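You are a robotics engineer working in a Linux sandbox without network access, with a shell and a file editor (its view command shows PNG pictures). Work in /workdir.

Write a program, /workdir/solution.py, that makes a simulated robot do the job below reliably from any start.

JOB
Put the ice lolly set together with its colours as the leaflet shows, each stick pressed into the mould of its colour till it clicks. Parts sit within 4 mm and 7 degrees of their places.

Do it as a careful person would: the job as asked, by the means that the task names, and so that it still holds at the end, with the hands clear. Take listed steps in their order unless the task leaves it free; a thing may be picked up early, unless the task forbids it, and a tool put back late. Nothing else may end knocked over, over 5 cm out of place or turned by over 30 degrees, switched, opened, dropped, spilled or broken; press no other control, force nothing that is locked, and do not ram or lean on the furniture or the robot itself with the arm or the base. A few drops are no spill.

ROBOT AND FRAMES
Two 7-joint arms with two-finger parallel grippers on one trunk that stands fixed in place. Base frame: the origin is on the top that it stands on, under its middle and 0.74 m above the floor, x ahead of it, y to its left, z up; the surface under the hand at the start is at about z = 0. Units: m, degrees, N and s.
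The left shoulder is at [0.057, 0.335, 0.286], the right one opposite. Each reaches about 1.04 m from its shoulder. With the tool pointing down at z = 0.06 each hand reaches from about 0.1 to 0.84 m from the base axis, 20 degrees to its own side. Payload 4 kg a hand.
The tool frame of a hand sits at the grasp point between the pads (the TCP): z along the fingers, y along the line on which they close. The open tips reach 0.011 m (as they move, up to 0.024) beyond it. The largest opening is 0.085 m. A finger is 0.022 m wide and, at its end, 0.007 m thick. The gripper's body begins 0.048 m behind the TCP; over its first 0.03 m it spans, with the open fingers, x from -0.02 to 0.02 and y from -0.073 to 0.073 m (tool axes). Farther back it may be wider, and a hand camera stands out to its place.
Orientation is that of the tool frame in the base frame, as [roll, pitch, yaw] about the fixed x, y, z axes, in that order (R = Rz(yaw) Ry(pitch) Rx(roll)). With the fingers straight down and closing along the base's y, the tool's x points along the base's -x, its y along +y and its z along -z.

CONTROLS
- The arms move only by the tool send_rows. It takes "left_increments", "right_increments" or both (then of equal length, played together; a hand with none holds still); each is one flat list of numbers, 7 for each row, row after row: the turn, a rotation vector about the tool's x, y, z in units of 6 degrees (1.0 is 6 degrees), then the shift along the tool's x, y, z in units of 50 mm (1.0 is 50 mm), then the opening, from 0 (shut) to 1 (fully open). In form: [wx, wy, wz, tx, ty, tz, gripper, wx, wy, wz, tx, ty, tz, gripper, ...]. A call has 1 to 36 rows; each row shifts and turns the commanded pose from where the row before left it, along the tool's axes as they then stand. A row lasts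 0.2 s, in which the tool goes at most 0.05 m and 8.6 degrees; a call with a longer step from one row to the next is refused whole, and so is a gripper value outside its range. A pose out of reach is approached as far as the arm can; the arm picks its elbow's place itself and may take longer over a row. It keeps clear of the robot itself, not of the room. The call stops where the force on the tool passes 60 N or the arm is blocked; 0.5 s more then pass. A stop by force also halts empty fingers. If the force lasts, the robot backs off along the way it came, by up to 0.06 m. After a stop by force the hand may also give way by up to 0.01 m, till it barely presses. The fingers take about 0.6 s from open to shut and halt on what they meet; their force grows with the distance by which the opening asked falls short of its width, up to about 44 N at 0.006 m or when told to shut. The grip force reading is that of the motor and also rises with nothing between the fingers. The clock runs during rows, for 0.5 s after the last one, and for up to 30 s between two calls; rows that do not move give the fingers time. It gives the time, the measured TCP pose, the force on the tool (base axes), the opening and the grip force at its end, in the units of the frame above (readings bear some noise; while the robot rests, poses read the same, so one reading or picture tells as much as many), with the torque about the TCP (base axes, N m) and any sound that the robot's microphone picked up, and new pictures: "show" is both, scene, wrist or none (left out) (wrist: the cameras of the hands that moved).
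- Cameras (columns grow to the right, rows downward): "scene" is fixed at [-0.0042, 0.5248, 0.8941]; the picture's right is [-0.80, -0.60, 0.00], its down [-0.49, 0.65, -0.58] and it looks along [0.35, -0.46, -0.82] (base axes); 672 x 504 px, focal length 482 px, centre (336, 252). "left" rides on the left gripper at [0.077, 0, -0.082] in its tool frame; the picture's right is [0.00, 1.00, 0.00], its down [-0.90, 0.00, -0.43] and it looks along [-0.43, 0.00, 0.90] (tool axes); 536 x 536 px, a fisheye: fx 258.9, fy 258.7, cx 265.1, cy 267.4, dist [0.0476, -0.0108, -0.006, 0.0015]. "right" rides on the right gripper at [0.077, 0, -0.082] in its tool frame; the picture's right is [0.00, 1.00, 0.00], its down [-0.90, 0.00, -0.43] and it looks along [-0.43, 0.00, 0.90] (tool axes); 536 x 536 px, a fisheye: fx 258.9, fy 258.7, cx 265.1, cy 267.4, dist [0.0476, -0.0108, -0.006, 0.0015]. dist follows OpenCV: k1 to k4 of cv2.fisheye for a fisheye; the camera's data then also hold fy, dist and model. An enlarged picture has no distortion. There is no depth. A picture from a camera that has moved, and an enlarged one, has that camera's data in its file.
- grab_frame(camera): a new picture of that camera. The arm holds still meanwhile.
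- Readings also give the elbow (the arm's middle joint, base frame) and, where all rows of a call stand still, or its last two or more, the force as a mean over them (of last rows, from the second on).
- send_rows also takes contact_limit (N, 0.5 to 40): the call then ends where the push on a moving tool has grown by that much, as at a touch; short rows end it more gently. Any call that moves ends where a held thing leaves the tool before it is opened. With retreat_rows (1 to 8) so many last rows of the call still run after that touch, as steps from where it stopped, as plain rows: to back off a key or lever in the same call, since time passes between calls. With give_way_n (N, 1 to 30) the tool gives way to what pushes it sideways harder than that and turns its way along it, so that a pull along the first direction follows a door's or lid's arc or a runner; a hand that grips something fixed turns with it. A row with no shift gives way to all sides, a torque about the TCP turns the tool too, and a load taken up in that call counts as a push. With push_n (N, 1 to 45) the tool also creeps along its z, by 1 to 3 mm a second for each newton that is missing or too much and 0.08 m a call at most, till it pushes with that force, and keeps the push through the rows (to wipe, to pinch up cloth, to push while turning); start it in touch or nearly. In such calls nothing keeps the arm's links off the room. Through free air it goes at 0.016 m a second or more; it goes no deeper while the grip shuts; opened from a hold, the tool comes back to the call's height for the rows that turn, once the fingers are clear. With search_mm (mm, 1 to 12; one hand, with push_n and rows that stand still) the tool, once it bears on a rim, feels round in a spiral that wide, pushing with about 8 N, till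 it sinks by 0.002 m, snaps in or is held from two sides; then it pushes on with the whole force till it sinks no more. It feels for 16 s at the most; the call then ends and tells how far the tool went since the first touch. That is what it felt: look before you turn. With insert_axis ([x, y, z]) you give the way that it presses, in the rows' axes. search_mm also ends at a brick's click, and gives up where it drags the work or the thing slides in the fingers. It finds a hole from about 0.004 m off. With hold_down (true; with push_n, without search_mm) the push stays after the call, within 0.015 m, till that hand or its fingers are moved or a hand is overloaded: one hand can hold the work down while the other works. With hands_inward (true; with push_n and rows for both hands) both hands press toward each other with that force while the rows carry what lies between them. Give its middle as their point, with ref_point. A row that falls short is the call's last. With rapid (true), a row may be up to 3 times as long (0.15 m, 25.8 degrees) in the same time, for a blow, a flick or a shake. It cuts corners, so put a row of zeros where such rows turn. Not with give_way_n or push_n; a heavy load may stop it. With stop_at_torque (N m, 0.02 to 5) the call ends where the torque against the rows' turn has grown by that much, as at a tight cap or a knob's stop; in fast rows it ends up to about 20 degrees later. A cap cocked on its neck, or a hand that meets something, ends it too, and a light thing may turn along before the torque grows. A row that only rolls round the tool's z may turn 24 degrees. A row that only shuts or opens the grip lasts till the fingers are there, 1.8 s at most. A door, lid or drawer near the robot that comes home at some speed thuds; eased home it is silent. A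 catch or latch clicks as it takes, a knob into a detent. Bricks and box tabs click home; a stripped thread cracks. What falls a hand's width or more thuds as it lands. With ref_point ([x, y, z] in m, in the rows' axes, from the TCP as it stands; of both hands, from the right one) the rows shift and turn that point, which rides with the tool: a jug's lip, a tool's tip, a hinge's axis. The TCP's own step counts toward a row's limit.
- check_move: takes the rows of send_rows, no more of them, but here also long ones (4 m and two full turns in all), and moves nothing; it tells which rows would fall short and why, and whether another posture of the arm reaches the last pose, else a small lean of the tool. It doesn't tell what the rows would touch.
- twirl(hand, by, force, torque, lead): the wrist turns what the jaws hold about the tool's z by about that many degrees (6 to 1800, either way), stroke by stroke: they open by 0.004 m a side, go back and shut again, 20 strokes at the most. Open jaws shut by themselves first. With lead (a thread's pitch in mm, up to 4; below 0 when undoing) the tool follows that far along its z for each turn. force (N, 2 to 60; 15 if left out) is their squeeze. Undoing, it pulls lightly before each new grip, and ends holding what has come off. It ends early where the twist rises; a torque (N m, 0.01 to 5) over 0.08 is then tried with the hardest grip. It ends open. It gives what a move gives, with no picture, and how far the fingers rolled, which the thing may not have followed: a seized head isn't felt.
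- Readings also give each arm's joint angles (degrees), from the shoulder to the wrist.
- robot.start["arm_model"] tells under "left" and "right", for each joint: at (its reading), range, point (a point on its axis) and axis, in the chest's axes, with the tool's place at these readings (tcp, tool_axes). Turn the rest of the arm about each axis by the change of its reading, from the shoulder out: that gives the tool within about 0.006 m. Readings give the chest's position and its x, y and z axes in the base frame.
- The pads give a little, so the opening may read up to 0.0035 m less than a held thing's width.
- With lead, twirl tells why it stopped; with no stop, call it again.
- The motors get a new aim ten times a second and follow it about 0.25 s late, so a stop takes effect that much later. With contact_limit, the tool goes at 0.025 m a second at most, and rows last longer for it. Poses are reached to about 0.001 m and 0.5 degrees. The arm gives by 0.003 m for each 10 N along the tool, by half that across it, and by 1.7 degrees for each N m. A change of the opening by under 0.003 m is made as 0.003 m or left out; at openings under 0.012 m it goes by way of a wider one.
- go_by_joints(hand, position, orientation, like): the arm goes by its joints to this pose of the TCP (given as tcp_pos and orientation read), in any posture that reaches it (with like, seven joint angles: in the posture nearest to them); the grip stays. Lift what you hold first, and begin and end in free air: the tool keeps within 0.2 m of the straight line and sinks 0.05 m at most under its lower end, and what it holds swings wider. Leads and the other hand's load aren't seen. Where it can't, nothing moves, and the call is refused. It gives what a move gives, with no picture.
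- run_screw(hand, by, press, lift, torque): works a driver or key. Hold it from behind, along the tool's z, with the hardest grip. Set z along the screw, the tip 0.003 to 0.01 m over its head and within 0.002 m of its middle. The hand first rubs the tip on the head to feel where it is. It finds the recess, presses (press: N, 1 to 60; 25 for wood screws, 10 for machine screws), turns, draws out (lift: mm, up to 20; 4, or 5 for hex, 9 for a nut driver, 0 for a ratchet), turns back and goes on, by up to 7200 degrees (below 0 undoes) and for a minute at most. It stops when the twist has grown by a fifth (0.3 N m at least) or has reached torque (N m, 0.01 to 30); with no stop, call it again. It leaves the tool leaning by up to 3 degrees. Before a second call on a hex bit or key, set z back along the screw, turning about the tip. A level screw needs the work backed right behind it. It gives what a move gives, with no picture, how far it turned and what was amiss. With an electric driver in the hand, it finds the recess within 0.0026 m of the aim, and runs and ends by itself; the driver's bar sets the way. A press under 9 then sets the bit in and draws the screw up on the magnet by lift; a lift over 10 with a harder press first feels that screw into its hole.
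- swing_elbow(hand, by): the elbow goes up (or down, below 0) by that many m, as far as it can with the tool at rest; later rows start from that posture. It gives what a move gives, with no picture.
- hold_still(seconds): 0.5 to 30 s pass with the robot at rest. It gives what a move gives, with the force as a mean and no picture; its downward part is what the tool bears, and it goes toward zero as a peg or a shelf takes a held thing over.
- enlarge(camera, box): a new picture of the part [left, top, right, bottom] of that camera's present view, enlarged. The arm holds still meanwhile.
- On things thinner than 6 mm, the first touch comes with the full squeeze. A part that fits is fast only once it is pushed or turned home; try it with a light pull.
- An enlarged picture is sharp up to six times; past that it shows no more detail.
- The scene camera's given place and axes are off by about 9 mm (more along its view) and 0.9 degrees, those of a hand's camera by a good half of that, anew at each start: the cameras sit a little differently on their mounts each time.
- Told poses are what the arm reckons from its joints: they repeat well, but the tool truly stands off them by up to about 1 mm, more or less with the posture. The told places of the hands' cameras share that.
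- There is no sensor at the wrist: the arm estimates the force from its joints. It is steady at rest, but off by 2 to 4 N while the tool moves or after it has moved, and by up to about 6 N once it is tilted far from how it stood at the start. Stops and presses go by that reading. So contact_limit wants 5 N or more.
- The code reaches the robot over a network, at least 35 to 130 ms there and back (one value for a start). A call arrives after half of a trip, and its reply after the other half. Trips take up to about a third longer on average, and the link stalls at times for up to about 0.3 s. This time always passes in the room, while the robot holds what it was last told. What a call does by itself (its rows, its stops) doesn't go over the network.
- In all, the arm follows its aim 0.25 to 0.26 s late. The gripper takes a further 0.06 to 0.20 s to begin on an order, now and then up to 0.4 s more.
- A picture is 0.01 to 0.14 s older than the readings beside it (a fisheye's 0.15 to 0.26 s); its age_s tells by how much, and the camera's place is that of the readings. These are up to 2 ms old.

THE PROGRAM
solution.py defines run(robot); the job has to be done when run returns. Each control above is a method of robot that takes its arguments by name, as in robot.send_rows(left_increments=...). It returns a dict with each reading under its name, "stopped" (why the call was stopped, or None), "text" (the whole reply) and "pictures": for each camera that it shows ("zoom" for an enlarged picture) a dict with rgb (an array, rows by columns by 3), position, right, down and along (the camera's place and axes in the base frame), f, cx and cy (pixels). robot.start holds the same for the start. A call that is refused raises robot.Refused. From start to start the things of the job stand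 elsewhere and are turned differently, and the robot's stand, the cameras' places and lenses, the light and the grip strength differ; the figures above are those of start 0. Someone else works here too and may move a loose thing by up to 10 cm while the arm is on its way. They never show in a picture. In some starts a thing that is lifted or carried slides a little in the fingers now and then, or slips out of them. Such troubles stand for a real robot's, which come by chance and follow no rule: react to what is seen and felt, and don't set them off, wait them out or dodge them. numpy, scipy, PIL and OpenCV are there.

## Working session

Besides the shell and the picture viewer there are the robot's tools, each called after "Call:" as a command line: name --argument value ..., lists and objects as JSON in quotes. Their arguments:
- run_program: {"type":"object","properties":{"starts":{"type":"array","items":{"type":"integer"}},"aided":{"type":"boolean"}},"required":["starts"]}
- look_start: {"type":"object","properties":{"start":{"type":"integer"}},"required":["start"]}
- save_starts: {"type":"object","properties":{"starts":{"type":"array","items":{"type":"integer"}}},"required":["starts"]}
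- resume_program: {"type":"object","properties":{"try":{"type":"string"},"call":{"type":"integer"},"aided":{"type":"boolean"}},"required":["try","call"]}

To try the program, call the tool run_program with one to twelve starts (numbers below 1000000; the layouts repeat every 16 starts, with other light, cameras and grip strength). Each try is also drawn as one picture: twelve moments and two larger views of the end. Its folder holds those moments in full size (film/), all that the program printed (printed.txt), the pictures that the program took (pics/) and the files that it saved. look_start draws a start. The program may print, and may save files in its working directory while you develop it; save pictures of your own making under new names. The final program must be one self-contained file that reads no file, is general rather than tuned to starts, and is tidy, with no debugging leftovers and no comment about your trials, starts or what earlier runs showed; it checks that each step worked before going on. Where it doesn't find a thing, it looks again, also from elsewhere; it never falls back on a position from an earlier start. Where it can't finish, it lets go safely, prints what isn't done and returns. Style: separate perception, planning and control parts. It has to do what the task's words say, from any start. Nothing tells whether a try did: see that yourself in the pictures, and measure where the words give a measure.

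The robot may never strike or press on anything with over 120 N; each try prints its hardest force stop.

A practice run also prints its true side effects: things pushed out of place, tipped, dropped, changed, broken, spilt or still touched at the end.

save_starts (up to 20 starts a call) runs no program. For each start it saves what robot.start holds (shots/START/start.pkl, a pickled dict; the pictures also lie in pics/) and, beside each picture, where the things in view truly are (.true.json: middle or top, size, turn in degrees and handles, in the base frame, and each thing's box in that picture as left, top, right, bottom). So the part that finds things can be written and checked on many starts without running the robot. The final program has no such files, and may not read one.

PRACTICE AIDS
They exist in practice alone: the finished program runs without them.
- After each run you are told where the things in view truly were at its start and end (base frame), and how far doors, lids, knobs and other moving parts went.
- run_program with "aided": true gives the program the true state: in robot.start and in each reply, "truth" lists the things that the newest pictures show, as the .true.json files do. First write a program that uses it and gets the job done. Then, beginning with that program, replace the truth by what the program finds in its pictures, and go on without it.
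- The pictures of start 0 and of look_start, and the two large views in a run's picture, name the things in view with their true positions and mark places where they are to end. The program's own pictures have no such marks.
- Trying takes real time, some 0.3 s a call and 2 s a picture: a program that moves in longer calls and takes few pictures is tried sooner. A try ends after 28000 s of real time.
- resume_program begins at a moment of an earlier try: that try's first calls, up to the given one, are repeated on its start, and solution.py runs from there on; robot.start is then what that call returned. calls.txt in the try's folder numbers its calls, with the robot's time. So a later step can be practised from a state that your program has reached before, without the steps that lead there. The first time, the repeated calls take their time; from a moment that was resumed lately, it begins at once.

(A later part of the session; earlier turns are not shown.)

```bash
cd /workdir; cat src/p4b_plan.py
```

```text
# A tool pose with the posture that reaches it.
Stop = namedtuple('Stop', 'pose joints')
# A way to hold a part: the tool's pose in the part's frame, the part's width between the pads,
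# the opening with which the fingers come, and how much less it is liked.
Grip = namedtuple('Grip', 'pose width opening penalty')
# A hand at a part: `pose` is the part's, `stop` is where the hand waits before it goes in.
Visit = namedtuple('Visit', 'cost hand grip pose stop')
# A hand-over: the giver's stop, and the taker's visit to the part that is held there.
Handover = namedtuple('Handover', 'cost stop taking')
# How a part gets to a goal: `picking` and `handover` are None where they are not needed.
Transfer = namedtuple('Transfer', 'cost picking handover placing')

OTHER = {'left': 'right', 'right': 'left'}
SIDE = {'left': 1, 'right': -1}
BACK_OFF, PICK_LIFT, PLACE_LIFT = 0.07, 0.08, 0.12
RELEASE_SLACK, HANDOVER_SLACK = 0.008, 0.016
LINK_RADIUS = 0.052
SHARED_REACH = np.array([.38, 0, 0])


def pointing_down(position, yaw, lean=0.0):
    return moved(*position) @ turned('z', yaw) @ turned('y', -lean) @ POINTING_DOWN


def sweeping(width, opening):
    """The room that the hand takes while its fingers move between a width and an opening."""
    return gripper(opening).placed(moved(z=finger_reach(width) - finger_reach(opening)))


def backing_off(grip):
    """The tool's poses in the part's frame as it leaves a grip."""
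    return np.array([grip.pose @ moved(z=-back) for back in (0, BACK_OFF / 2, BACK_OFF)])


@functools.cache
def grips_of(kind):
    """All the ways to hold a part that leave the hand clear of it."""
    grips = []
    for pinch in kind.pinches:
        across = Z_AXIS if pinch.axis[2] == 0 else X_AXIS
        centred = framed(pinch.point, across, pinch.axis)
        for depth, slack, skew in itertools.product(pinch.depths, (.022, .011), pinch.skews):
            poses = np.array([centred @ turned('y', angle) @ turned('z', flip) @ turned('x', skew)
                              @ moved(z=depth - finger_reach(pinch.width))
                              for angle in range(0, 360, 15) for flip in (0, 180)])
            clear = gripper(pinch.width + .005 + abs(skew) * .0004).clearance(poses, kind.solid) > .001
            penalty = pinch.penalty + (slack < .02) + (depth < pinch.depths[0]) + abs(skew) / 4
            grips += [Grip(pose, pinch.width, pinch.width + slack, penalty) for pose in poses[clear]]
    return grips


class Planner:
    """Chooses hands, grips, viewpoints and paths among the things as they were last seen."""

    def __init__(self, start, arms, things):
        self.arms, self.things = arms, things
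        self.linkages = {hand: Linkage(start, hand) for hand in arms}
        self.parking = {}

    def arm_boxes(self, hand, stop=None):
        """An arm at a stop, or as it stands."""
        arm, linkage = self.arms[hand], self.linkages[hand]
        tool, joints = stop or (arm.pose, arm.joints)
        elbow = linkage.forward(joints[None])[0][0]
        chain = [linkage.shoulder, elbow, *apply(tool, np.outer([-linkage.HAND, -.21], UP))]
        boxes = gripper(WIDEST if stop else arm.width).placed(tool)
        for first, last in zip(chain, chain[1:]):
            boxes += Boxes(framed((first + last) / 2, last - first, np.array([.1, 1, .01])),
                           [.047, .047, length(last - first) / 2 + .04])
        return boxes

    def obstacles(self, but=None):
        return STAND + boxes_of(thing for thing in self.things if thing is not but)

    def with_other_parked(self, hand, but=None):
        return self.obstacles(but) + self.arm_boxes(OTHER[hand], self.parking.get(OTHER[hand]))

    def arm_gaps(self, hand, joints, obstacles):
        """The gap between the obstacles and the arm's links, for each posture."""
        linkage = self.linkages[hand]
        elbows, wrists, tools = linkage.forward(joints)
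        flange = tools[:, :3, 3] - .2 * tools[:, :3, 2]
        points = ([linkage.shoulder + share * (elbows - linkage.shoulder) for share in (.45, .65, .85)]
                  + [elbows + share * (wrists - elbows) for share in (0, .25, .5, .75, 1)]
                  + [(wrists + flange) / 2, flange])
        points = np.stack(points, axis=1)
        return np.minimum(obstacles.distances(points).min((1, 2)), points[..., 2].min(1)) - LINK_RADIUS

    def rate(self, hand, strokes, body, obstacles, margin=.002):
        """For strokes of tool poses: their cost, infinite where barred, and their first postures."""
        count, steps = strokes.shape[:2]
        joints, strain = self.linkages[hand].postures(strokes.reshape(-1, 4, 4))
        joints, strain = joints.reshape(count, steps, -1, 7), strain.reshape(count, steps, -1).max(1)
        strain[np.abs(joints - joints[:, :1])[..., [3, 4, 5, 6]].max((1, 3)) > 50] = np.inf
        strain += np.abs(joints[:, 0] - self.arms[hand].joints).max(-1) / 500
        hand_gaps = np.zeros(count)
        reached = np.flatnonzero(np.isfinite(strain.min(1)))
        tools = strokes[reached].reshape(-1, 4, 4)
        hand_gaps[reached] = np.minimum(body.clearance(tools, obstacles),
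                                        2 * body.lowest(tools)).reshape(-1, steps).min(1)
        strain[hand_gaps < margin] = np.inf
        costs, firsts = np.full(count, np.inf), np.zeros((count, 7))
        for swivel in np.argsort(strain, axis=1).T:
            open_ = np.flatnonzero(np.isinf(costs) & np.isfinite(strain[np.arange(count), swivel]))
            if not len(open_):
                break
            postures = joints[open_, :, swivel[open_]]
            gaps = self.arm_gaps(hand, postures.reshape(-1, 7), obstacles).reshape(-1, steps).min(1)
            crowding = 3 * np.exp(-hand_gaps[open_] / .005) + 2 * np.exp(-np.maximum(gaps, 0) / .02)
            costs[open_] = np.where(gaps > .012, strain[open_, swivel[open_]] + crowding, np.inf)
            firsts[open_] = postures[:, 0]
        return costs, firsts

    def best_stop(self, hand, poses, extra=0.0, obstacles=None):
        """The best of several free-standing tool poses, or None."""
        poses = np.array(poses)
        costs, joints = self.rate(hand, poses[:, None], self.arms[hand].body(),
                                  obstacles or self.with_other_parked(hand), margin=.015)
        best = (costs + extra).argmin()
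        return Stop(poses[best], joints[best]) if np.isfinite(costs[best]) else None

    def choose_parking(self, spread):
        """Folds each arm high up before its shoulder, turned outward by as much as there is room."""
        for hand, linkage in self.linkages.items():
            turns = SIDE[hand] * np.linspace(spread, 0, 4)
            poses = [moved(*linkage.shoulder[:2]) @ turned('z', turn) @ pointing_down((.3, 0, .4), 180)
                     for turn in turns]
            self.parking[hand] = self.best_stop(hand, poses, np.arange(4) * .3, self.obstacles())

    def viewpoint(self, hand, point, height, shunned=()):
        """A stop from which the hand's camera sees a point from about a height, away from some places."""
        poses, extra = [], []
        toward = unit((self.linkages[hand].shoulder - point) * [1, 1, 0])
        for yaw, rise, nearer, aside, lean in itertools.product(
                range(0, 360, 45), (0, .07, .14), (-.08, 0, .08, .16, .24), (-.08, 0, .08), (0, .5)):
            eye = point * [1, 1, 0] + (height + rise) * UP + nearer * toward + aside * np.cross(UP, toward)
            pose = twist([*eye, *lean * np.cross(UP, toward)]) @ pointing_down((0, 0, 0), yaw) @ moved(*-CAMERA_PLACE)
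            askance = angle_between(point - eye, pose[:3, :3] @ [-.2, 0, 1])
            if askance < 35 and all(length((eye - place)[:2]) > .09 for place in shunned):
                poses.append(pose)
                extra.append(12 * length(eye - point) + askance / 40 + lean)
        return self.best_stop(hand, poses, np.array(extra)) if poses else None

    def route(self, hand, goal):
        """Stops that lead the arm by its joints to a goal, over whatever is in the way."""
        arm, linkage = self.arms[hand], self.linkages[hand]
        body = arm.body()
        obstacles = self.obstacles(arm.load) + self.arm_boxes(OTHER[hand])

        def gaps(joints, tools):
            return np.minimum.reduce([body.clearance(tools, obstacles), body.lowest(tools),
                                      self.arm_gaps(hand, joints, obstacles)])

        def raised(stop):
            toward = unit((linkage.shoulder - stop.pose[:3, 3]) * [1, 1, 0])
            options = [(0.0, stop)]
            for rise, nearer in itertools.product((0, .06, .12, .2, .28), (0, .09, -.09)):
                pose = moved(*(rise * UP + nearer * toward)) @ stop.pose
                joints, strain = (result[0] for result in linkage.postures(pose[None]))
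                change = np.abs(joints - stop.joints).max(1)
                best = (strain + change / 30).argmin()
                if (rise or nearer) and np.isfinite(strain[best]) and change[best] < 100:
                    options.append((.05 + rise + 1.5 * abs(nearer), Stop(pose, joints[best])))
            return options

        ends = Stop(arm.pose, arm.joints), goal
        end_gaps = [gaps(end.joints[None], end.pose[None])[0] for end in ends]
        slacks = {}

        def slack(first, last):
            if (id(first), id(last)) not in slacks:
                shares = np.linspace(0, 1, 4 + int(np.abs(last.joints - first.joints).max() / 3))[:, None]
                joints = first.joints + shares * (last.joints - first.joints)
                tools = linkage.forward(joints)[2]
                tools[:, :3, 3] += (1 - shares) * (first.pose[:3, 3] - tools[0, :3, 3])
                wanted = np.minimum.reduce(
                    [np.full(len(tools), .025)]
                    + [gap - .003 + .15 * length(tools[:, :3, 3] - end.pose[:3, 3])
                       for gap, end in zip(end_gaps, ends)])
                slacks[id(first), id(last)] = (gaps(joints, tools) - wanted).min()
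            return slacks[id(first), id(last)]

        best, best_slack = None, -.012
        for (_, out), (_, over) in sorted(itertools.product(*map(raised, ends)),
                                          key=lambda pair: pair[0][0] + pair[1][0]):
            legs = [leg for leg in ((ends[0], out), (out, over), (over, goal)) if leg[0] is not leg[1]]
            if all(slack(*leg) > best_slack for leg in legs):
                best, best_slack = [last for _, last in legs], min(slack(*leg) for leg in legs)
                if best_slack >= 0:
                    break
        if best is None:
            raise Trouble(f'there is no clear way for the {hand} arm')
        return [stop for leg in zip([ends[0], *best], best) for stop in self.straightened(hand, *leg)]

    def straightened(self, hand, first, last):
        """The end of a leg, after as many stops along it as keep each piece fairly straight."""
        joints = np.linspace(first.joints, last.joints, 9)
        tools = self.linkages[hand].forward(joints)[2]
        places = tools[:, :3, 3]
        if (length(places - np.linspace(places[0], places[-1], 9)).max() < .15
                and places[:, 2].min() > places[[0, -1], 2].min() - .035):
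            return [last]
        middle = Stop(tools[4], joints[4])
        return self.straightened(hand, first, middle) + self.straightened(hand, middle, last)

    def visits(self, hand, thing, pose, grips, placing):
        """For each grip, the visit by which the hand picks the part at a pose or places it there."""
        tools = pose @ np.array([grip.pose for grip in grips])
        lean = angle_between(tools[:, :3, 2], -UP)
        lift, steepest = (PLACE_LIFT, 47) if placing else (PICK_LIFT, 62)
        along = [tools @ moved(z=-back) for back in (BACK_OFF, BACK_OFF / 2, BACK_OFF / 5)]
        above = [moved(z=rise) @ tools for rise in (lift, lift / 3)]
        strokes = np.stack((above + along if placing else along + above) + [tools], axis=1)
        obstacles = self.with_other_parked(hand, but=thing)
        sizes = [(grip.width, grip.width + RELEASE_SLACK if placing else grip.opening) for grip in grips]
        visits = [None] * len(grips)
        for size in set(sizes):
            chosen = [n for n, other in enumerate(sizes) if other == size and lean[n] < steepest]
            if chosen:
                for n, cost, joints in zip(chosen, *self.rate(hand, strokes[chosen], sweeping(*size), obstacles)):
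                    if np.isfinite(cost):
                        cost += (lean[n] / (20 if placing else 30)) ** 2 + grips[n].penalty / 2
                        visits[n] = Visit(cost, hand, grips[n], pose, Stop(strokes[n, 0], joints))
        return visits

    def stop_beside(self, hand, stop, pose):
        """A stop to the side of another, from which the camera sees past the held rack."""
        return self.best_stop(hand, [moved(*(aside * pose[:3, 1] + rise * UP)) @ stop.pose
                                     for aside in (-.2, .2) for rise in (0, .04)])

    @staticmethod
    def hands_fit(held, taken, margin):
        """Whether one hand can come to its grip on a part, and the other then leave its own."""
        return (sweeping(taken.width, taken.opening).clearance(backing_off(taken), gripper(held.width).placed(held.pose)).min() > margin
                and sweeping(held.width, held.width + HANDOVER_SLACK).clearance(
                    backing_off(held), gripper(taken.width).placed(taken.pose)).min() > margin)

    def handover(self, thing, giver, held, taken):
        """Where a hand that holds a part by one grip can offer it for the other's grip, or None."""
        taker, first, second = OTHER[giver], held.pose[:3, 2], taken.pose[:3, 2]
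        if not 55 < angle_between(first, second) < 140 or not self.hands_fit(held, taken, .006):
            return None
        way_in, way_out = backing_off(taken)[::-1], backing_off(held)
        taking, giving = sweeping(taken.width, taken.opening), sweeping(held.width, held.width + HANDOVER_SLACK)
        between = framed((held.pose[:3, 3] + taken.pose[:3, 3]) / 2, first + second, first - second)
        level = framed((0, 0, 0), -UP, -SIDE[giver] * Y_AXIS) @ inverse(between)
        turns = np.array([turned('z', yaw) @ turned('x', tilt) @ level
                          for yaw in (-50, -25, 0, 25, 50) for tilt in (-15, 0, 15)])
        places = np.array([moved(*place) for place in itertools.product(
            (.26, .38, .5), (-.24, -.12, 0, .12, .24), (.13, .17, .22))])
        poses = (places[:, None] @ turns).reshape(-1, 4, 4)
        obstacles = self.obstacles(but=thing)
        load = thing.kind.solid.placed(inverse(held.pose))
        give, give_joints = self.rate(giver, poses[:, None] @ way_out[::2], giving + load, obstacles, .025)
        poses, give, give_joints = (array[np.isfinite(give)] for array in (poses, give, give_joints))
        if not len(poses):
            return None
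        take, take_joints = self.rate(taker, poses[:, None] @ way_in[::2], taking, obstacles, .025)
        beneath = obstacles.distances(poses[:, :3, 3] * [1, 1, 0]).min(1)
        costs = give + take + 8 * poses[:, 2, 3] + np.exp(-beneath / .05)
        for best in np.argsort(costs)[:min(10, np.isfinite(costs).sum())]:
            stop = Stop(poses[best] @ held.pose, give_joints[best])
            if self.arm_gaps(taker, take_joints[best][None], self.arm_boxes(giver, stop))[0] > .04:
                waiting = Stop(poses[best] @ way_in[0], take_joints[best])
                return Handover(costs[best] / 2 + 2, stop, Visit(0.0, taker, taken, poses[best], waiting))
        return None

    def transfer(self, thing, goals, shunned=()):
        """The best way to bring a part to one of the goal poses, or None."""
        holder = next((arm for arm in self.arms.values() if arm.load is thing), None)
        grips = grips_of(thing.kind) + ([holder.grip] if holder else [])
        placings = {hand: [min(filter(None, visits), key=lambda visit: visit.cost, default=None)
                           for visits in zip(*(self.visits(hand, thing, goal, grips, True) for goal in goals))]
                    for hand in self.arms}
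        if holder:
            sources = [(0.0, holder.hand, len(grips) - 1, None)]
        else:
            sources = [(visit.cost + 2 * sum(hand == bad.hand and difference(visit.grip.pose, bad.grip.pose)[1] < 20
                                             for bad in shunned), hand, number, visit)
                       for hand in self.arms
                       for number, visit in enumerate(self.visits(hand, thing, thing.pose, grips, False)) if visit]
        plans = [Transfer(cost + placings[hand][number].cost, picking, None, placings[hand][number])
                 for cost, hand, number, picking in sources if placings[hand][number]]
        best = min(plans, key=lambda plan: plan.cost, default=None)
        pairs = sorted(((source[0] + placing.cost, source, placing) for source in sources
                        for placing in placings[OTHER[source[1]]] if placing), key=lambda pair: pair[0])
        found = 0
        for cost, (_, hand, number, picking), placing in pairs[:1500]:
            if found == 4 or best and best.cost < cost + 3:
                break
            handover = self.handover(thing, hand, grips[number], placing.grip)
            found += handover is not None
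            if handover and (best is None or cost + handover.cost < best.cost):
                best = Transfer(cost + handover.cost, picking, handover, placing)
        return best

    def free_places(self, thing, table):
        """Poses in which a part could be laid aside on bare table, best in reach of both hands."""
        points, bare = table
        rest = thing.kind.rests[0]
        outline_box = bounding([apply(rest, thing.kind.points)])
        clutter = Boxes([moved(*point) for point in points[~bare]], np.full(((~bare).sum(), 3), .01))
        spots = points[bare & (length(points - SHARED_REACH) < .42)][::3]
        poses = np.array([moved(*spot) @ turned('z', yaw) for spot in spots for yaw in range(0, 360, 45)])
        room = outline_box.clearance(poses, self.obstacles(but=thing) + clutter, .05)
        merit = room - .1 * length(poses[:, :3, 3] - SHARED_REACH) - .03 * length(poses[:, :3, 3] - thing.core)
        places = []
        for best in np.argsort(-merit):
            if room[best] > .015 and all(distance > .08 or angle > 50 for distance, angle in
                                         (difference(poses[best], place) for place in places)):
                places.append(poses[best])
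                if len(places) == 14:
                    break
        return [place @ rest @ twin for place in places for twin in (np.eye(4), HALF_TURN)]
```

```bash
cd /workdir; sed -n 215,566p src/p3_perception.py
```

```text
def outline(view, kind, pose, spacing):
    """Points along the edges that a part shows in a view, the edges' directions, and which are creases."""
    eye, normal = view.pose[:3, 3], pose[:3, 2]
    facing = inverse(framed(eye, apply(pose, kind.points.mean(0)) - eye, view.pose[:3, 1]))

    def flat(points):
        local = apply(facing, points)
        return local[:, :2] / np.maximum(local[:, 2:], .01)

    def along(loop):
        edges = np.roll(loop, -1, axis=0) - loop
        shown = np.radians(angle_between(loop - eye, loop + edges - eye)) * view.focus[0]
        marks = np.arange(spacing / 2, shown.sum(), spacing)
        edge = np.searchsorted(np.cumsum(shown), marks)
        share = 1 - (np.cumsum(shown)[edge] - marks) / shown[edge]
        return np.hstack([loop[edge] + share[:, None] * edges[edge], unit(edges[edge])])

    def left_of_eye(found):
        return (np.cross(normal, found[:, 3:]) * unit(eye - found[:, :3])).sum(1)

    hulls = [apply(pose, hull) for hull in kind.hulls]
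    loops = [hull[cv2.convexHull(flat(hull).astype(np.float32), returnPoints=False)[:, 0]]
             for hull in hulls]
    samples = []
    for loop in loops:
        found = along(loop)
        for other in (flat(other) for other in loops if other is not loop):
            inward = unit(np.roll(other, -1, axis=0) - other)[:, ::-1] * [-1, 1]
            depth = flat(found[:, :3]) @ inward.T - (other * inward).sum(1)
            found = found[depth.min(1) < -1.0 / view.focus[0]]
        samples.append(found)
    for rim in (apply(pose, rim) for rim in kind.rims):
        if angle_between(eye - rim.mean(0), normal) < 60:
            found = along(rim)
            found[left_of_eye(found) > 0, :3] -= kind.rim_depth * normal
            samples.append(found)
    borders = sum(map(len, samples))
    for crease in (apply(pose, crease) for crease in kind.creases):
        if view.grain > 1.2 and angle_between(eye - crease.mean(0), normal) < 70:
            found = along(crease)
            found = found[left_of_eye(found) < -.1]
            samples.append(found[~view.hidden(found[:, :3], kind.solid.placed(pose))])
    samples = np.vstack(samples)
    return samples[:, :3], samples[:, 3:], np.arange(len(samples)) >= borders


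def edge_offsets(view, colour, pixels, normals, creases, reach):
    """How far along each normal the likeliest edge of a colour lies; NaN where there is none."""
    steps = np.arange(-reach - 2, reach + 2.1, .5)
    grid = (pixels[:, None] + normals[:, None] * steps[:, None]).astype(np.float32)
    shades = cv2.remap(view.image, grid, None, cv2.INTER_CUBIC)
    own = cv2.remap(likeness(colour)[view.labels], grid, None, cv2.INTER_LINEAR)
    slope = length(shades[:, 2:] - shades[:, :-2])
    before, here, after = slope[:, 2:-4], slope[:, 3:-3], slope[:, 4:-2]
    inside, outside = own[:, :-8], own[:, 8:]
    if colour in COLOURS and view.grain > 1.2:
        # A glossy flank mirrors what is behind it and keeps only a tinge of its own colour.
        _, a, b = chroma(shades * view.gains)
        hue = math.radians(np.mean(HUES[colour][:2]))
        tinge = a * math.cos(hue) + b * math.sin(hue)
        pale = np.hypot(a, b)[:, :-8] < .2
        inside = np.where(pale, np.maximum(inside, np.minimum((tinge[:, :-8] - tinge[:, 8:]) / .04 - 1, .6)), inside)
    merit = np.sqrt(here) * (1.1 + inside) * np.where(creases[:, None], 1.1 + outside, 1 + np.clip(inside - outside, 0, 2))
    merit *= (here >= before) & (here >= after) & (here > 3 + 1.5 * minimum_filter1d(slope, 11)[:, 3:-3])
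    merit *= np.exp(-.5 * (steps[4:-4] / (.7 * reach)) ** 2)
    best = np.arange(len(pixels)), merit.argmax(1)
    bend = np.minimum(before[best] - 2 * here[best] + after[best], -1e-6)
    offsets = steps[4:-4][best[1]] + .25 * np.clip((before[best] - after[best]) / bend, -2, 2)
    return np.where(merit[best] > 0, offsets, np.nan)


# How far a part may be from where it is expected: along and about the axes of the fit's pivot.
RESTING = np.array([.03, .03, .0003, *np.radians([.1, .1, 20])])
LOOSE = np.array([.03, .03, .01, *np.radians([10, 10, 20])])
SEATED = np.array([.002, .002, .001, *np.radians([1, 1, 2])])
PINCHED = np.array([.003, .001, .003, *np.radians([2, 5, 1])])
ASKEW = np.array([.003, .001, .003, *np.radians([10, 5, 2])])
OFFERED = np.array([.003, .003, .003, *np.radians([3, 3, 3])])
# How a held part may have moved: its swing between the pads, its rocking on them, and its slide.
SMALL_SLIPS = [*itertools.product((0, -7, 7), [0], (0, -.005, .005, .01)), (0, -3, 0), (0, 3, 0)]
LARGE_SLIPS = [*itertools.product((-15, 15, -25, 25, -45, 45, -70, 70), [0], (-.004, .006))]


class Fit:
    """A thing's pose while and after its edges are matched with views.

    The last number of its shift is by how many pixels blur makes the thing look swollen.
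    """

    def __init__(self, thing, pose, views, others, spread=RESTING, pivot=None):
        self.thing, self.others, self.spread = thing, others, np.append(spread, .3)
        self.views = [view for view in views if view.enlarged_for is not thing] or views
        self.pivot = moved(*apply(pose, thing.kind.core)) if pivot is None else pivot
        self.from_pivot = inverse(self.pivot) @ pose
        self.shift = np.zeros(7)
        self.misses, self.leverage = np.zeros(0), np.zeros((0, 7))

    @property
    def pose(self):
        return self.pivot @ twist(self.shift[:6]) @ self.from_pivot

    def match(self, view, reach):
        """The offsets to the view's edges, and how they change with the thing and the camera."""
        points, ways, creases = outline(view, self.thing.kind, self.pose, max(3.0, reach / 2) * view.grain)
        shown = view.framing(view.pixels(points), 6) & ~view.hidden(points, self.others)
        shown &= angle_between(points - view.pose[:3, 3], view.pose[:3, 2]) < 60
        points, ways, creases = points[shown], ways[shown], creases[shown]
        if not len(points):
            return np.zeros(0), np.zeros((0, 7)), np.zeros((0, 6))
        pixels = view.pixels(points)
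        gradients = (view.pixels(points[:, None] + 1e-5 * np.eye(3)) - pixels[:, None]) / 1e-5
        normals = unit(np.einsum('ni,nij->nj', ways, gradients))[:, ::-1] * [1, -1]
        pull = np.einsum('nij,nj->ni', gradients, normals)
        offsets = edge_offsets(view, self.thing.colour, pixels, normals, creases, reach * view.grain)

        def leverage(frame):
            return np.hstack([pull @ frame[:3, :3], np.cross(points - frame[:3, 3], pull) @ frame[:3, :3]])

        by_thing = np.column_stack([leverage(self.pivot @ moved(*self.shift[:3])), ~creases])
        return ((offsets - self.shift[6] * ~creases) / view.grain, by_thing / view.grain,
                -leverage(view.pose) / view.grain)

    @property
    def firmness(self):
        """The share of edges that match, among those that hold the pose in its weakest direction."""
        weights = np.abs(self.leverage[:, :6])
        return ((np.abs(self.misses) < 1.2) @ weights / (weights.sum(0) + 1e-9)).min()

    def body_labels(self):
        """For points throughout the thing and for each view, the label there; 'dark' if hidden."""
        kind = self.thing.kind
        inner = apply(self.pose, np.vstack([probes(kind, 0)[0] @ kind.rests[0][:3, :3] + kind.core, *kind.lips]))
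        return np.concatenate([np.where(view.hidden(inner, self.others), DARK, view.labels_at(inner))
                               for view in self.views])

    @property
    def shown(self):
        return np.mean(self.body_labels != DARK)

    def quality(self):
        """From 0 to 1: the share of edges that match times the share of the body in its colour."""
        labels, colour = self.body_labels[self.body_labels != DARK], self.thing.colour
        commonest = COLOURS[np.bincount(labels, minlength=len(LABELS))[-len(COLOURS):].argmax()]
        if len(labels) < 10 or colour in COLOURS and colour != commonest:
            return 0.0
        return np.sum(np.abs(self.misses) < 1.2) / (len(self.misses) + 20) * np.mean(likeness(colour)[labels] > 0)

    def merit(self):
        """The quality, less a little where the thing was free to lean."""
        return self.quality - .06 * (self.spread[2] > SEATED[2])


def adjust(fits, reaches=(10, 6, 4, 3, 2), slacks=()):
    """Moves the fits, and the given slacks of the cameras with them, until the edges match."""
    free = [*fits, *slacks]
    spread = np.concatenate([item.spread for item in free])
    for reach in reaches:
        offsets, rows = [], []
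        for fit in fits:
            matches = [fit.match(view, reach) for view in fit.views]
            fit.misses, fit.leverage, _ = map(np.concatenate, zip(*matches))
            offsets.append(fit.misses)
            for view, (_, by_thing, by_camera) in zip(fit.views, matches):
                parts = {fit: by_thing, view.mount: by_camera, view.sway: by_camera}
                rows.append(np.hstack([parts.get(item, np.zeros((len(by_thing), len(item.shift)))) for item in free]))
        offsets, rows = np.concatenate(offsets), np.vstack(rows) * spread
        offsets, rows = offsets[~np.isnan(offsets)], rows[~np.isnan(offsets)]
        so_far = np.concatenate([item.shift for item in free]) / spread
        step, noise = np.zeros(len(spread)), max(1.0, reach / 2)
        for scale in (1.5, 1, .7, .5, .5):
            weighted = rows.T / (noise ** 2 + ((offsets - rows @ step) / scale) ** 2)
            step = np.linalg.solve(weighted @ rows + np.eye(len(step)), weighted @ offsets - so_far)
        for item, shift in zip(free, np.split((so_far + step) * spread, np.cumsum([len(item.shift) for item in free]))):
            item.shift = shift


class Scene:
    """The things on the table, each where it was last seen."""

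    FAIR, GOOD, SURE = 0.35, 0.5, 0.65

    def __init__(self):
        self.leaflet = Thing(LEAFLET, 'white', 'leaflet')
        self.block = Thing(BLOCK, 'wood', 'draining block')
        self.base, self.rack = Thing(BASE, 'white', 'base'), Thing(RACK, 'white', 'rack')
        self.ends = [Thing(END, 'grey', f'{which} end') for which in ('first', 'second')]
        self.moulds = {colour: Thing(MOULD, colour) for colour in COLOURS}
        self.sticks = {colour: Thing(STICK, colour) for colour in COLOURS}
        self.parts = [self.base, self.rack, *self.moulds.values(), *self.sticks.values(), *self.ends]
        self.things = [self.leaflet, self.block, *self.parts]
        self.base_side = None
        self.landmarks = [self.leaflet, self.block, self.rack, self.base]

    def others(self, thing):
        return boxes_of(other for other in self.things if other is not thing)

    @property
    def anchor(self):
        """The part by which the half-built stand is best seen."""
        return self.rack if self.rack.seated else self.base

    def note(self, thing, pose):
        """Notes where a thing is; the whole stand goes with its anchor."""
        if thing.seated and thing is self.anchor:
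            self.base.pose = nearest_twin(levelled(pose), self.base_side)
            for part in self.parts:
                if part.seated:
                    part.pose = self.base.pose @ part.seat
            self.base_side = self.base.pose
        else:
            thing.pose = pose
        thing.lost = False

    def fitted(self, thing, pose, views, spread=RESTING, reaches=(10, 6, 4, 3, 2), pivot=None):
        fit = Fit(thing, pose, views, self.others(thing), spread, pivot)
        adjust([fit], reaches)
        return fit

    def refit(self, thing, views):
        """The best match for a thing close to where it was last seen."""
        rest = thing.pose if thing.seated else thing.kind.at_rest(thing.pose)
        fits = [self.fitted(thing, rest, views, RESTING, (14, 10, 6, 4, 3, 2))] if rest is not None else []
        if not thing.seated and not any(fit.quality > .75 for fit in fits):
            fits.append(self.fitted(thing, thing.pose, views, LOOSE / 3, (14, 10, 6, 4, 3, 2)))
        return max(fits, key=Fit.merit)

    def held_fit(self, thing, tool, views, spread):
        """The best match for a part between the fingers, where it may have swung, rocked or slid."""
        unchanged = best = self.fitted(thing, thing.pose, views, spread, (5, 4, 3, 2, 2), tool)
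        for changes in (SMALL_SLIPS, LARGE_SLIPS):
            poses = [tool @ turned('y', swing) @ turned('x', rock) @ moved(z=slide) @ inverse(tool) @ thing.pose
                     for swing, rock, slide in changes]
            best = max([best, *(self.fitted(thing, pose, views, spread, (14, 10, 7, 5, 4, 3, 2), tool) for pose in poses)],
                       key=lambda fit: fit.quality + fit.firmness + .1 * (fit is unchanged))
            if best.quality > self.GOOD and best.firmness > self.GOOD:
                break
        return best

    def plausible(self, fit):
        """Whether a fitted part is neither sunk into the table nor into anything else."""
        solid, poses = fit.thing.kind.solid, fit.pose[None]
        return min(solid.lowest(poses)[0], solid.clearance(poses, fit.others)[0]) > -1.7 * fit.thing.kind.cell

    def best_fit(self, thing, views, centre=TABLE_MIDDLE, radius=TABLE_RADIUS, anywhere=False):
        """The best match for a thing within a radius, lying flat or else leaning; or None."""
        levels = ((thing.seat[2, 3],) if thing.seated else ANY_LEVELS if anywhere
                  else (0.0, IN_BLOCK_LEVEL) if thing.kind is STICK else (0.0,))
        small = thing.kind.cell < .005
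        reaches = (6, 4, 3, 2) if small else (20, 14, 10, 6, 4, 3)
        fits = []
        for pose in guesses(views, thing, centre, radius, STAND + self.others(thing), levels)[:8 + 12 * anywhere]:
            fits.append(self.fitted(thing, pose, views, RESTING, (10, *reaches)))
            if (small or anywhere) and .2 < fits[-1].quality < .8:
                fits.append(self.fitted(thing, fits[-1].pose, views, LOOSE, (10, 8, *reaches)))
            fits = list(filter(self.plausible, fits))
            if any(fit.quality > .8 for fit in fits):
                break
        return max(fits, key=Fit.merit, default=None)

    def find(self, thing, views, least, **where):
        """Searches for a thing and notes where it is; says whether it was found."""
        fit = self.best_fit(thing, views, **where)
        if fit and fit.quality > least:
            self.note(thing, fit.pose)
        return bool(fit and fit.quality > least)

    def absent(self, things, view):
        """Those of the things that the view should show plainly, but doesn't."""
        near = [thing for thing in things if thing.pose is not None and length(thing.core - view.pose[:3, 3]) < .35]
        fits = [self.fitted(thing, thing.pose, [view], RESTING, (8, 5, 3, 2)) for thing in near]
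        return [fit.thing for fit in fits if len(fit.misses) > 40 and fit.shown > .5 and fit.quality < .25]

    def calibrate(self, views):
        """Works out how the cameras sit on the hands, from the large things seen from all sides."""
        fits = [Fit(thing, levelled(thing.pose), views, self.others(thing))
                for thing in self.landmarks if thing.pose is not None]
        adjust(fits[-3:], (14, 10, 6, 4, 3, 2), [*{view.mount for view in views}, *(view.sway for view in views)])
        for fit in fits[-3:]:
            fit.thing.pose, fit.thing.lost = (fit.pose, False) if fit.quality > self.SURE else (None, True)

    def find_landmarks(self, views):
        """Finds the large things, each of which helps to set the cameras right for the next."""
        for thing in self.landmarks * 3:
            if thing.lost and self.find(thing, views, .25):
                self.calibrate(views)

    def colour_order(self, views):
        """The colours of the six places as the leaflet shows them; None if they are not clear."""
        patches = apply(self.leaflet.pose, KEY_PATCHES[:, None] + np.outer([-.007, 0, .007], X_AXIS)).reshape(-1, 3)
        views = [view for view in views if not view.hidden(patches, self.others(self.leaflet)).any()
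                 and (view.pose[:3, 3] - patches[0]) @ (self.leaflet.pose @ LEAFLET_LEAN)[:3, 1] < -.1]
        if not views:
            return None
        votes = np.array([evidence(views, colour, patches).reshape(6, -1).mean(1) for colour in COLOURS])
        order = [COLOURS[best] for best in votes.argmax(0)]
        return order if len(set(order)) == len(COLOURS) and votes.max(0).min() > .3 else None

    def assign_seats(self, order):
        """Gives each part its seat, with the leaflet's back row away from the reader; returns them in order."""
        if not -135 < wrapped(heading(self.base.pose) - heading(self.leaflet.pose)) < 45:
            self.base.pose = self.base.pose @ HALF_TURN
        self.base_side, self.base.seated = self.base.pose, True
        self.ends.sort(key=lambda end: apply(inverse(self.base.pose), end.core)[0])
        for end, x in zip(self.ends, (-END_X, END_X)):
            end.seat = moved(x, 0, FLOOR_Z)
        self.rack.seat = moved(z=RACK_Z)
        for colour, (y, x) in zip(order, itertools.product((MOULD_Y, -MOULD_Y), (-MOULD_X, 0, MOULD_X))):
            self.moulds[colour].seat = moved(x, y, FLOOR_Z)
            self.sticks[colour].seat = moved(x, y, FLOOR_Z + MOULD_HEIGHT)
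        middles_first = [order[place] for place in (1, 0, 2, 4, 3, 5)]
        return [*self.ends, self.rack, *map(self.moulds.get, middles_first), *map(self.sticks.get, middles_first)]

    def lying_on_stand(self):
        """The loose parts that lie where the stand is to rise."""
        room = box((-.131, .131), (-.064, .064), (0, .15))
        return [part for part in self.parts if not part.seated and not part.lost
                and room.clearance(self.base.pose[None], part.boxes())[0] < -.003]

    def confirm_seat(self, part, views):
        """Notes whether the views show a part in its seat, or else where they show it."""
        seat = self.base.pose @ part.seat
        fit = max((self.fitted(part, seat, views, spread) for spread in (SEATED, LOOSE / 3)), key=Fit.merit)
        distance = length(apply(fit.pose, part.kind.core) - apply(seat, part.kind.core))
        part.lost = fit.quality < self.FAIR
        part.seated = not part.lost and distance < .004 and difference(fit.pose, seat)[1] < 5
        part.pose = seat if part.seated else fit.pose


def table_grid(views, known=Boxes()):
    """Points on the table top, and which of them are bare but for the known things."""
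    span = np.arange(-TABLE_RADIUS, TABLE_RADIUS, .02)
    points = TABLE_MIDDLE + np.stack(np.meshgrid(span, span, [0.0]), axis=-1).reshape(-1, 3)
    bare = evidence(views, 'table', points)
    inside = Delaunay(points[bare > .6, :2]).find_simplex(points[:, :2]) >= 0
    shaded = np.mean([view.hidden(points, known) for view in views], axis=0) - np.mean(
        [view.hidden(points, Boxes()) for view in views], axis=0)
    bare = (bare + 2 * shaded > .3) | (known.distances(points).min(1, initial=1.0) < .015)
    return points[inside], (bare & binary_erosion(inside.reshape(len(span), -1), iterations=3).ravel())[inside]


def exposure(views, points, boxes):
    """How well each point has been seen: more for nearer and more frontal views."""
    total = np.zeros(len(points))
    for view in views:
        rays = points - view.pose[:3, 3]
        shown = (angle_between(rays, view.pose[:3, 2]) < 55) & ~view.hidden(points, boxes)
        total += shown * (.3 / length(rays)) ** 3
    return total
```

```bash
cd /workdir; cut -c1-200 /tmp/fake0/log.txt | tail -40; echo; tail -20 /tmp/o2 | cut -c1-200; cut -c1-200 /tmp/fake2/log.txt | tail -15
```

```text
  721  look_at [320. 120.   0.]
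  732    best rack v223 q0.41 f0.39 n922 (320.9 125.1 50.5|0.0 0.0 75.0) shift [ 4.9 -0.9 -0.2 -0.   0.   0.7 -0. ] 
  732  look_at [320.9 125.1  54.5]
  734    best rack v225 q0.42 f0.40 n1842 (320.9 125.1 50.4|0.0 0.0 75.0) shift [ 4.9 -0.8 -0.3 -0.   0.   0.7  0. ] 0.6s
  734  look_at [320. 400.   0.]
  737    best rack v227 q0.43 f0.41 n1984 (320.9 125.1 50.4|-0.0 0.0 75.0) shift [ 4.9 -0.9 -0.3 -0.  -0.   0.7 -0. ] 1.3s
  737  look_at [580. 260.   0.]
  740    best rack v229 q0.43 f0.41 n2035 (320.9 125.1 50.4|-0.0 0.0 75.0) shift [ 4.9 -0.9 -0.3 -0.   0.   0.7 -0. ] 1.1s
  740  look_at [540. -80.   0.]
  743    best rack v231 q0.47 f0.44 n2532 (320.9 125.1 50.4|-0.0 0.0 75.0) shift [ 4.9 -0.9 -0.3 -0.   0.   0.7 -0. ] 1.2s
  743  look_at [-20. 280.   0.]
  750    best rack v233 q0.50 f0.45 n2780 (320.9 125.1 50.3|-0.0 0.0 75.0) shift [ 4.9 -0.9 -0.4 -0.  -0.   0.7 -0. ] 1.4s
  750  look_at [  80. -180.    0.]
  758    best rack v235 q0.50 f0.46 n2959 (320.9 125.1 50.3|-0.0 0.0 75.0) shift [ 4.9 -0.9 -0.4 -0.  -0.   0.7 -0. ] 1.4s
  758 PLAN #541 orange mould ('0.8', None, None, 'left p1 lean0 pen0') 0.1s
  771    held orange mould v237 q0.95 f1.00 n416 (352.8 116.5 125.0|-0.0 0.0 -105.0) shift [ 0.  0. -0.  0. -0.  0. -0.] 1.0s
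  771    refit rack v237 q0.45 f0.33 n413 (321.1 125.1 50.5|-0.0 -0.0 -105.0) shift [ 0.2  0.  -0.2 -0.   0.  -0.   0. ] 
  771 PRINT Trying again: the rack is not where it was.
  771 LOCATE rack
  771  look_at [320. 120.   0.]
  783    best rack v239 q0.41 f0.39 n922 (320.9 125.1 50.5|0.0 0.0 75.0) shift [ 4.9 -0.9 -0.2 -0.   0.   0.7 -0. ] 
  783  look_at [320.9 125.1  54.5]
  785    best rack v241 q0.42 f0.40 n1842 (320.9 125.1 50.4|0.0 0.0 75.0) shift [ 4.9 -0.8 -0.3 -0.   0.   0.7  0. ] 0.6s
  785  look_at [320. 400.   0.]
  788    best rack v243 q0.43 f0.41 n1984 (320.9 125.1 50.4|-0.0 0.0 75.0) shift [ 4.9 -0.9 -0.3 -0.  -0.   0.7 -0. ] 1.3s
  788  look_at [580. 260.   0.]
  791    best rack v245 q0.43 f0.41 n2035 (320.9 125.1 50.4|-0.0 0.0 75.0) shift [ 4.9 -0.9 -0.3 -0.   0.   0.7 -0. ] 1.0s
  791  look_at [540. -80.   0.]
  793    best rack v247 q0.47 f0.44 n2532 (320.9 125.1 50.4|-0.0 0.0 75.0) shift [ 4.9 -0.9 -0.3 -0.   0.   0.7 -0. ] 1.2s
  793  look_at [-20. 280.   0.]
  800    best rack v249 q0.50 f0.45 n2780 (320.9 125.1 50.3|-0.0 0.0 75.0) shift [ 4.9 -0.9 -0.4 -0.  -0.   0.7 -0. ] 1.3s
  800  look_at [  80. -180.    0.]
  809    best rack v251 q0.50 f0.46 n2959 (320.9 125.1 50.3|-0.0 0.0 75.0) shift [ 4.9 -0.9 -0.4 -0.  -0.   0.7 -0. ] 1.4s
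  809 PLAN #577 orange mould ('0.8', None, None, 'left p1 lean0 pen0') 0.1s
  822    held orange mould v253 q0.95 f1.00 n416 (352.8 116.5 125.0|0.0 -0.0 -105.0) shift [-0.  0.  0. -0.  0. -0. -0.] 1.2s
  822    refit rack v253 q0.45 f0.33 n412 (321.0 125.1 50.5|-0.0 -0.0 -105.0) shift [ 0.2  0.  -0.2 -0.   0.  -0.   0. ] 
  822 PRINT Trying again: the rack is not where it was.
  822 PRINT Giving up: the orange mould keeps going wrong.
  827 PRINT Not done: red mould, orange mould, yellow mould, green mould, blue mould, purple mould, red stick, orange stick, yellow stick, green stick, blue stick, purple stick.
  827 END real 297 cpu 294

Trying again: there is no clear way for the left arm.
Trying again: there is no clear way for the left arm.
Giving up: the red mould keeps going wrong.
"solution.py", line 1842, in run
    job.finish()
    ~~~~~~~~~~^^
  File "solution.py", line 1833, in finish
    self.body.park(arm)
    ~~~~~~~~~~~~~~^^^^^
  File "solution.py", line 1460, in park
    self.go(arm, self.planner.parking[arm.hand])
    ~~~~~~~^^^^^^^^^^^^^^^^^^^^^^^^^^^^^^^^^^^^^
  File "solution.py", line 1456, in go
    for waypoint in self.planner.route(arm.hand, stop):
                    ~~~~~~~~~~~~~~~~~~^^^^^^^^^^^^^^^^
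  File "solution.py", line 1209, in route
    raise Trouble(f'there is no clear way for the {hand} arm')
Trouble: there is no clear way for the left arm

lay 2 sim 332 real 127 off: ['red mould', 'yellow mould', 'blue mould', 'green mould', 'purple mould', 'orange stick', 'red stick', 'yellow stick', 'blue stick', 'green stick', 'purple stick']
    ~~~~~~~~~~^^
  File "solution.py", line 1833, in finish
    self.body.park(arm)
    ~~~~~~~~~~~~~~^^^^^
  File "solution.py", line 1460, in park
    self.go(arm, self.planner.parking[arm.hand])
    ~~~~~~~^^^^^^^^^^^^^^^^^^^^^^^^^^^^^^^^^^^^^
  File "solution.py", line 1456, in go
    for waypoint in self.planner.route(arm.hand, stop):
                    ~~~~~~~~~~~~~~~~~~^^^^^^^^^^^^^^^^
  File "solution.py", line 1209, in route
    raise Trouble(f'there is no clear way for the {hand} arm')
Trouble: there is no clear way for the left arm

  332 END real 127 cpu 125
```

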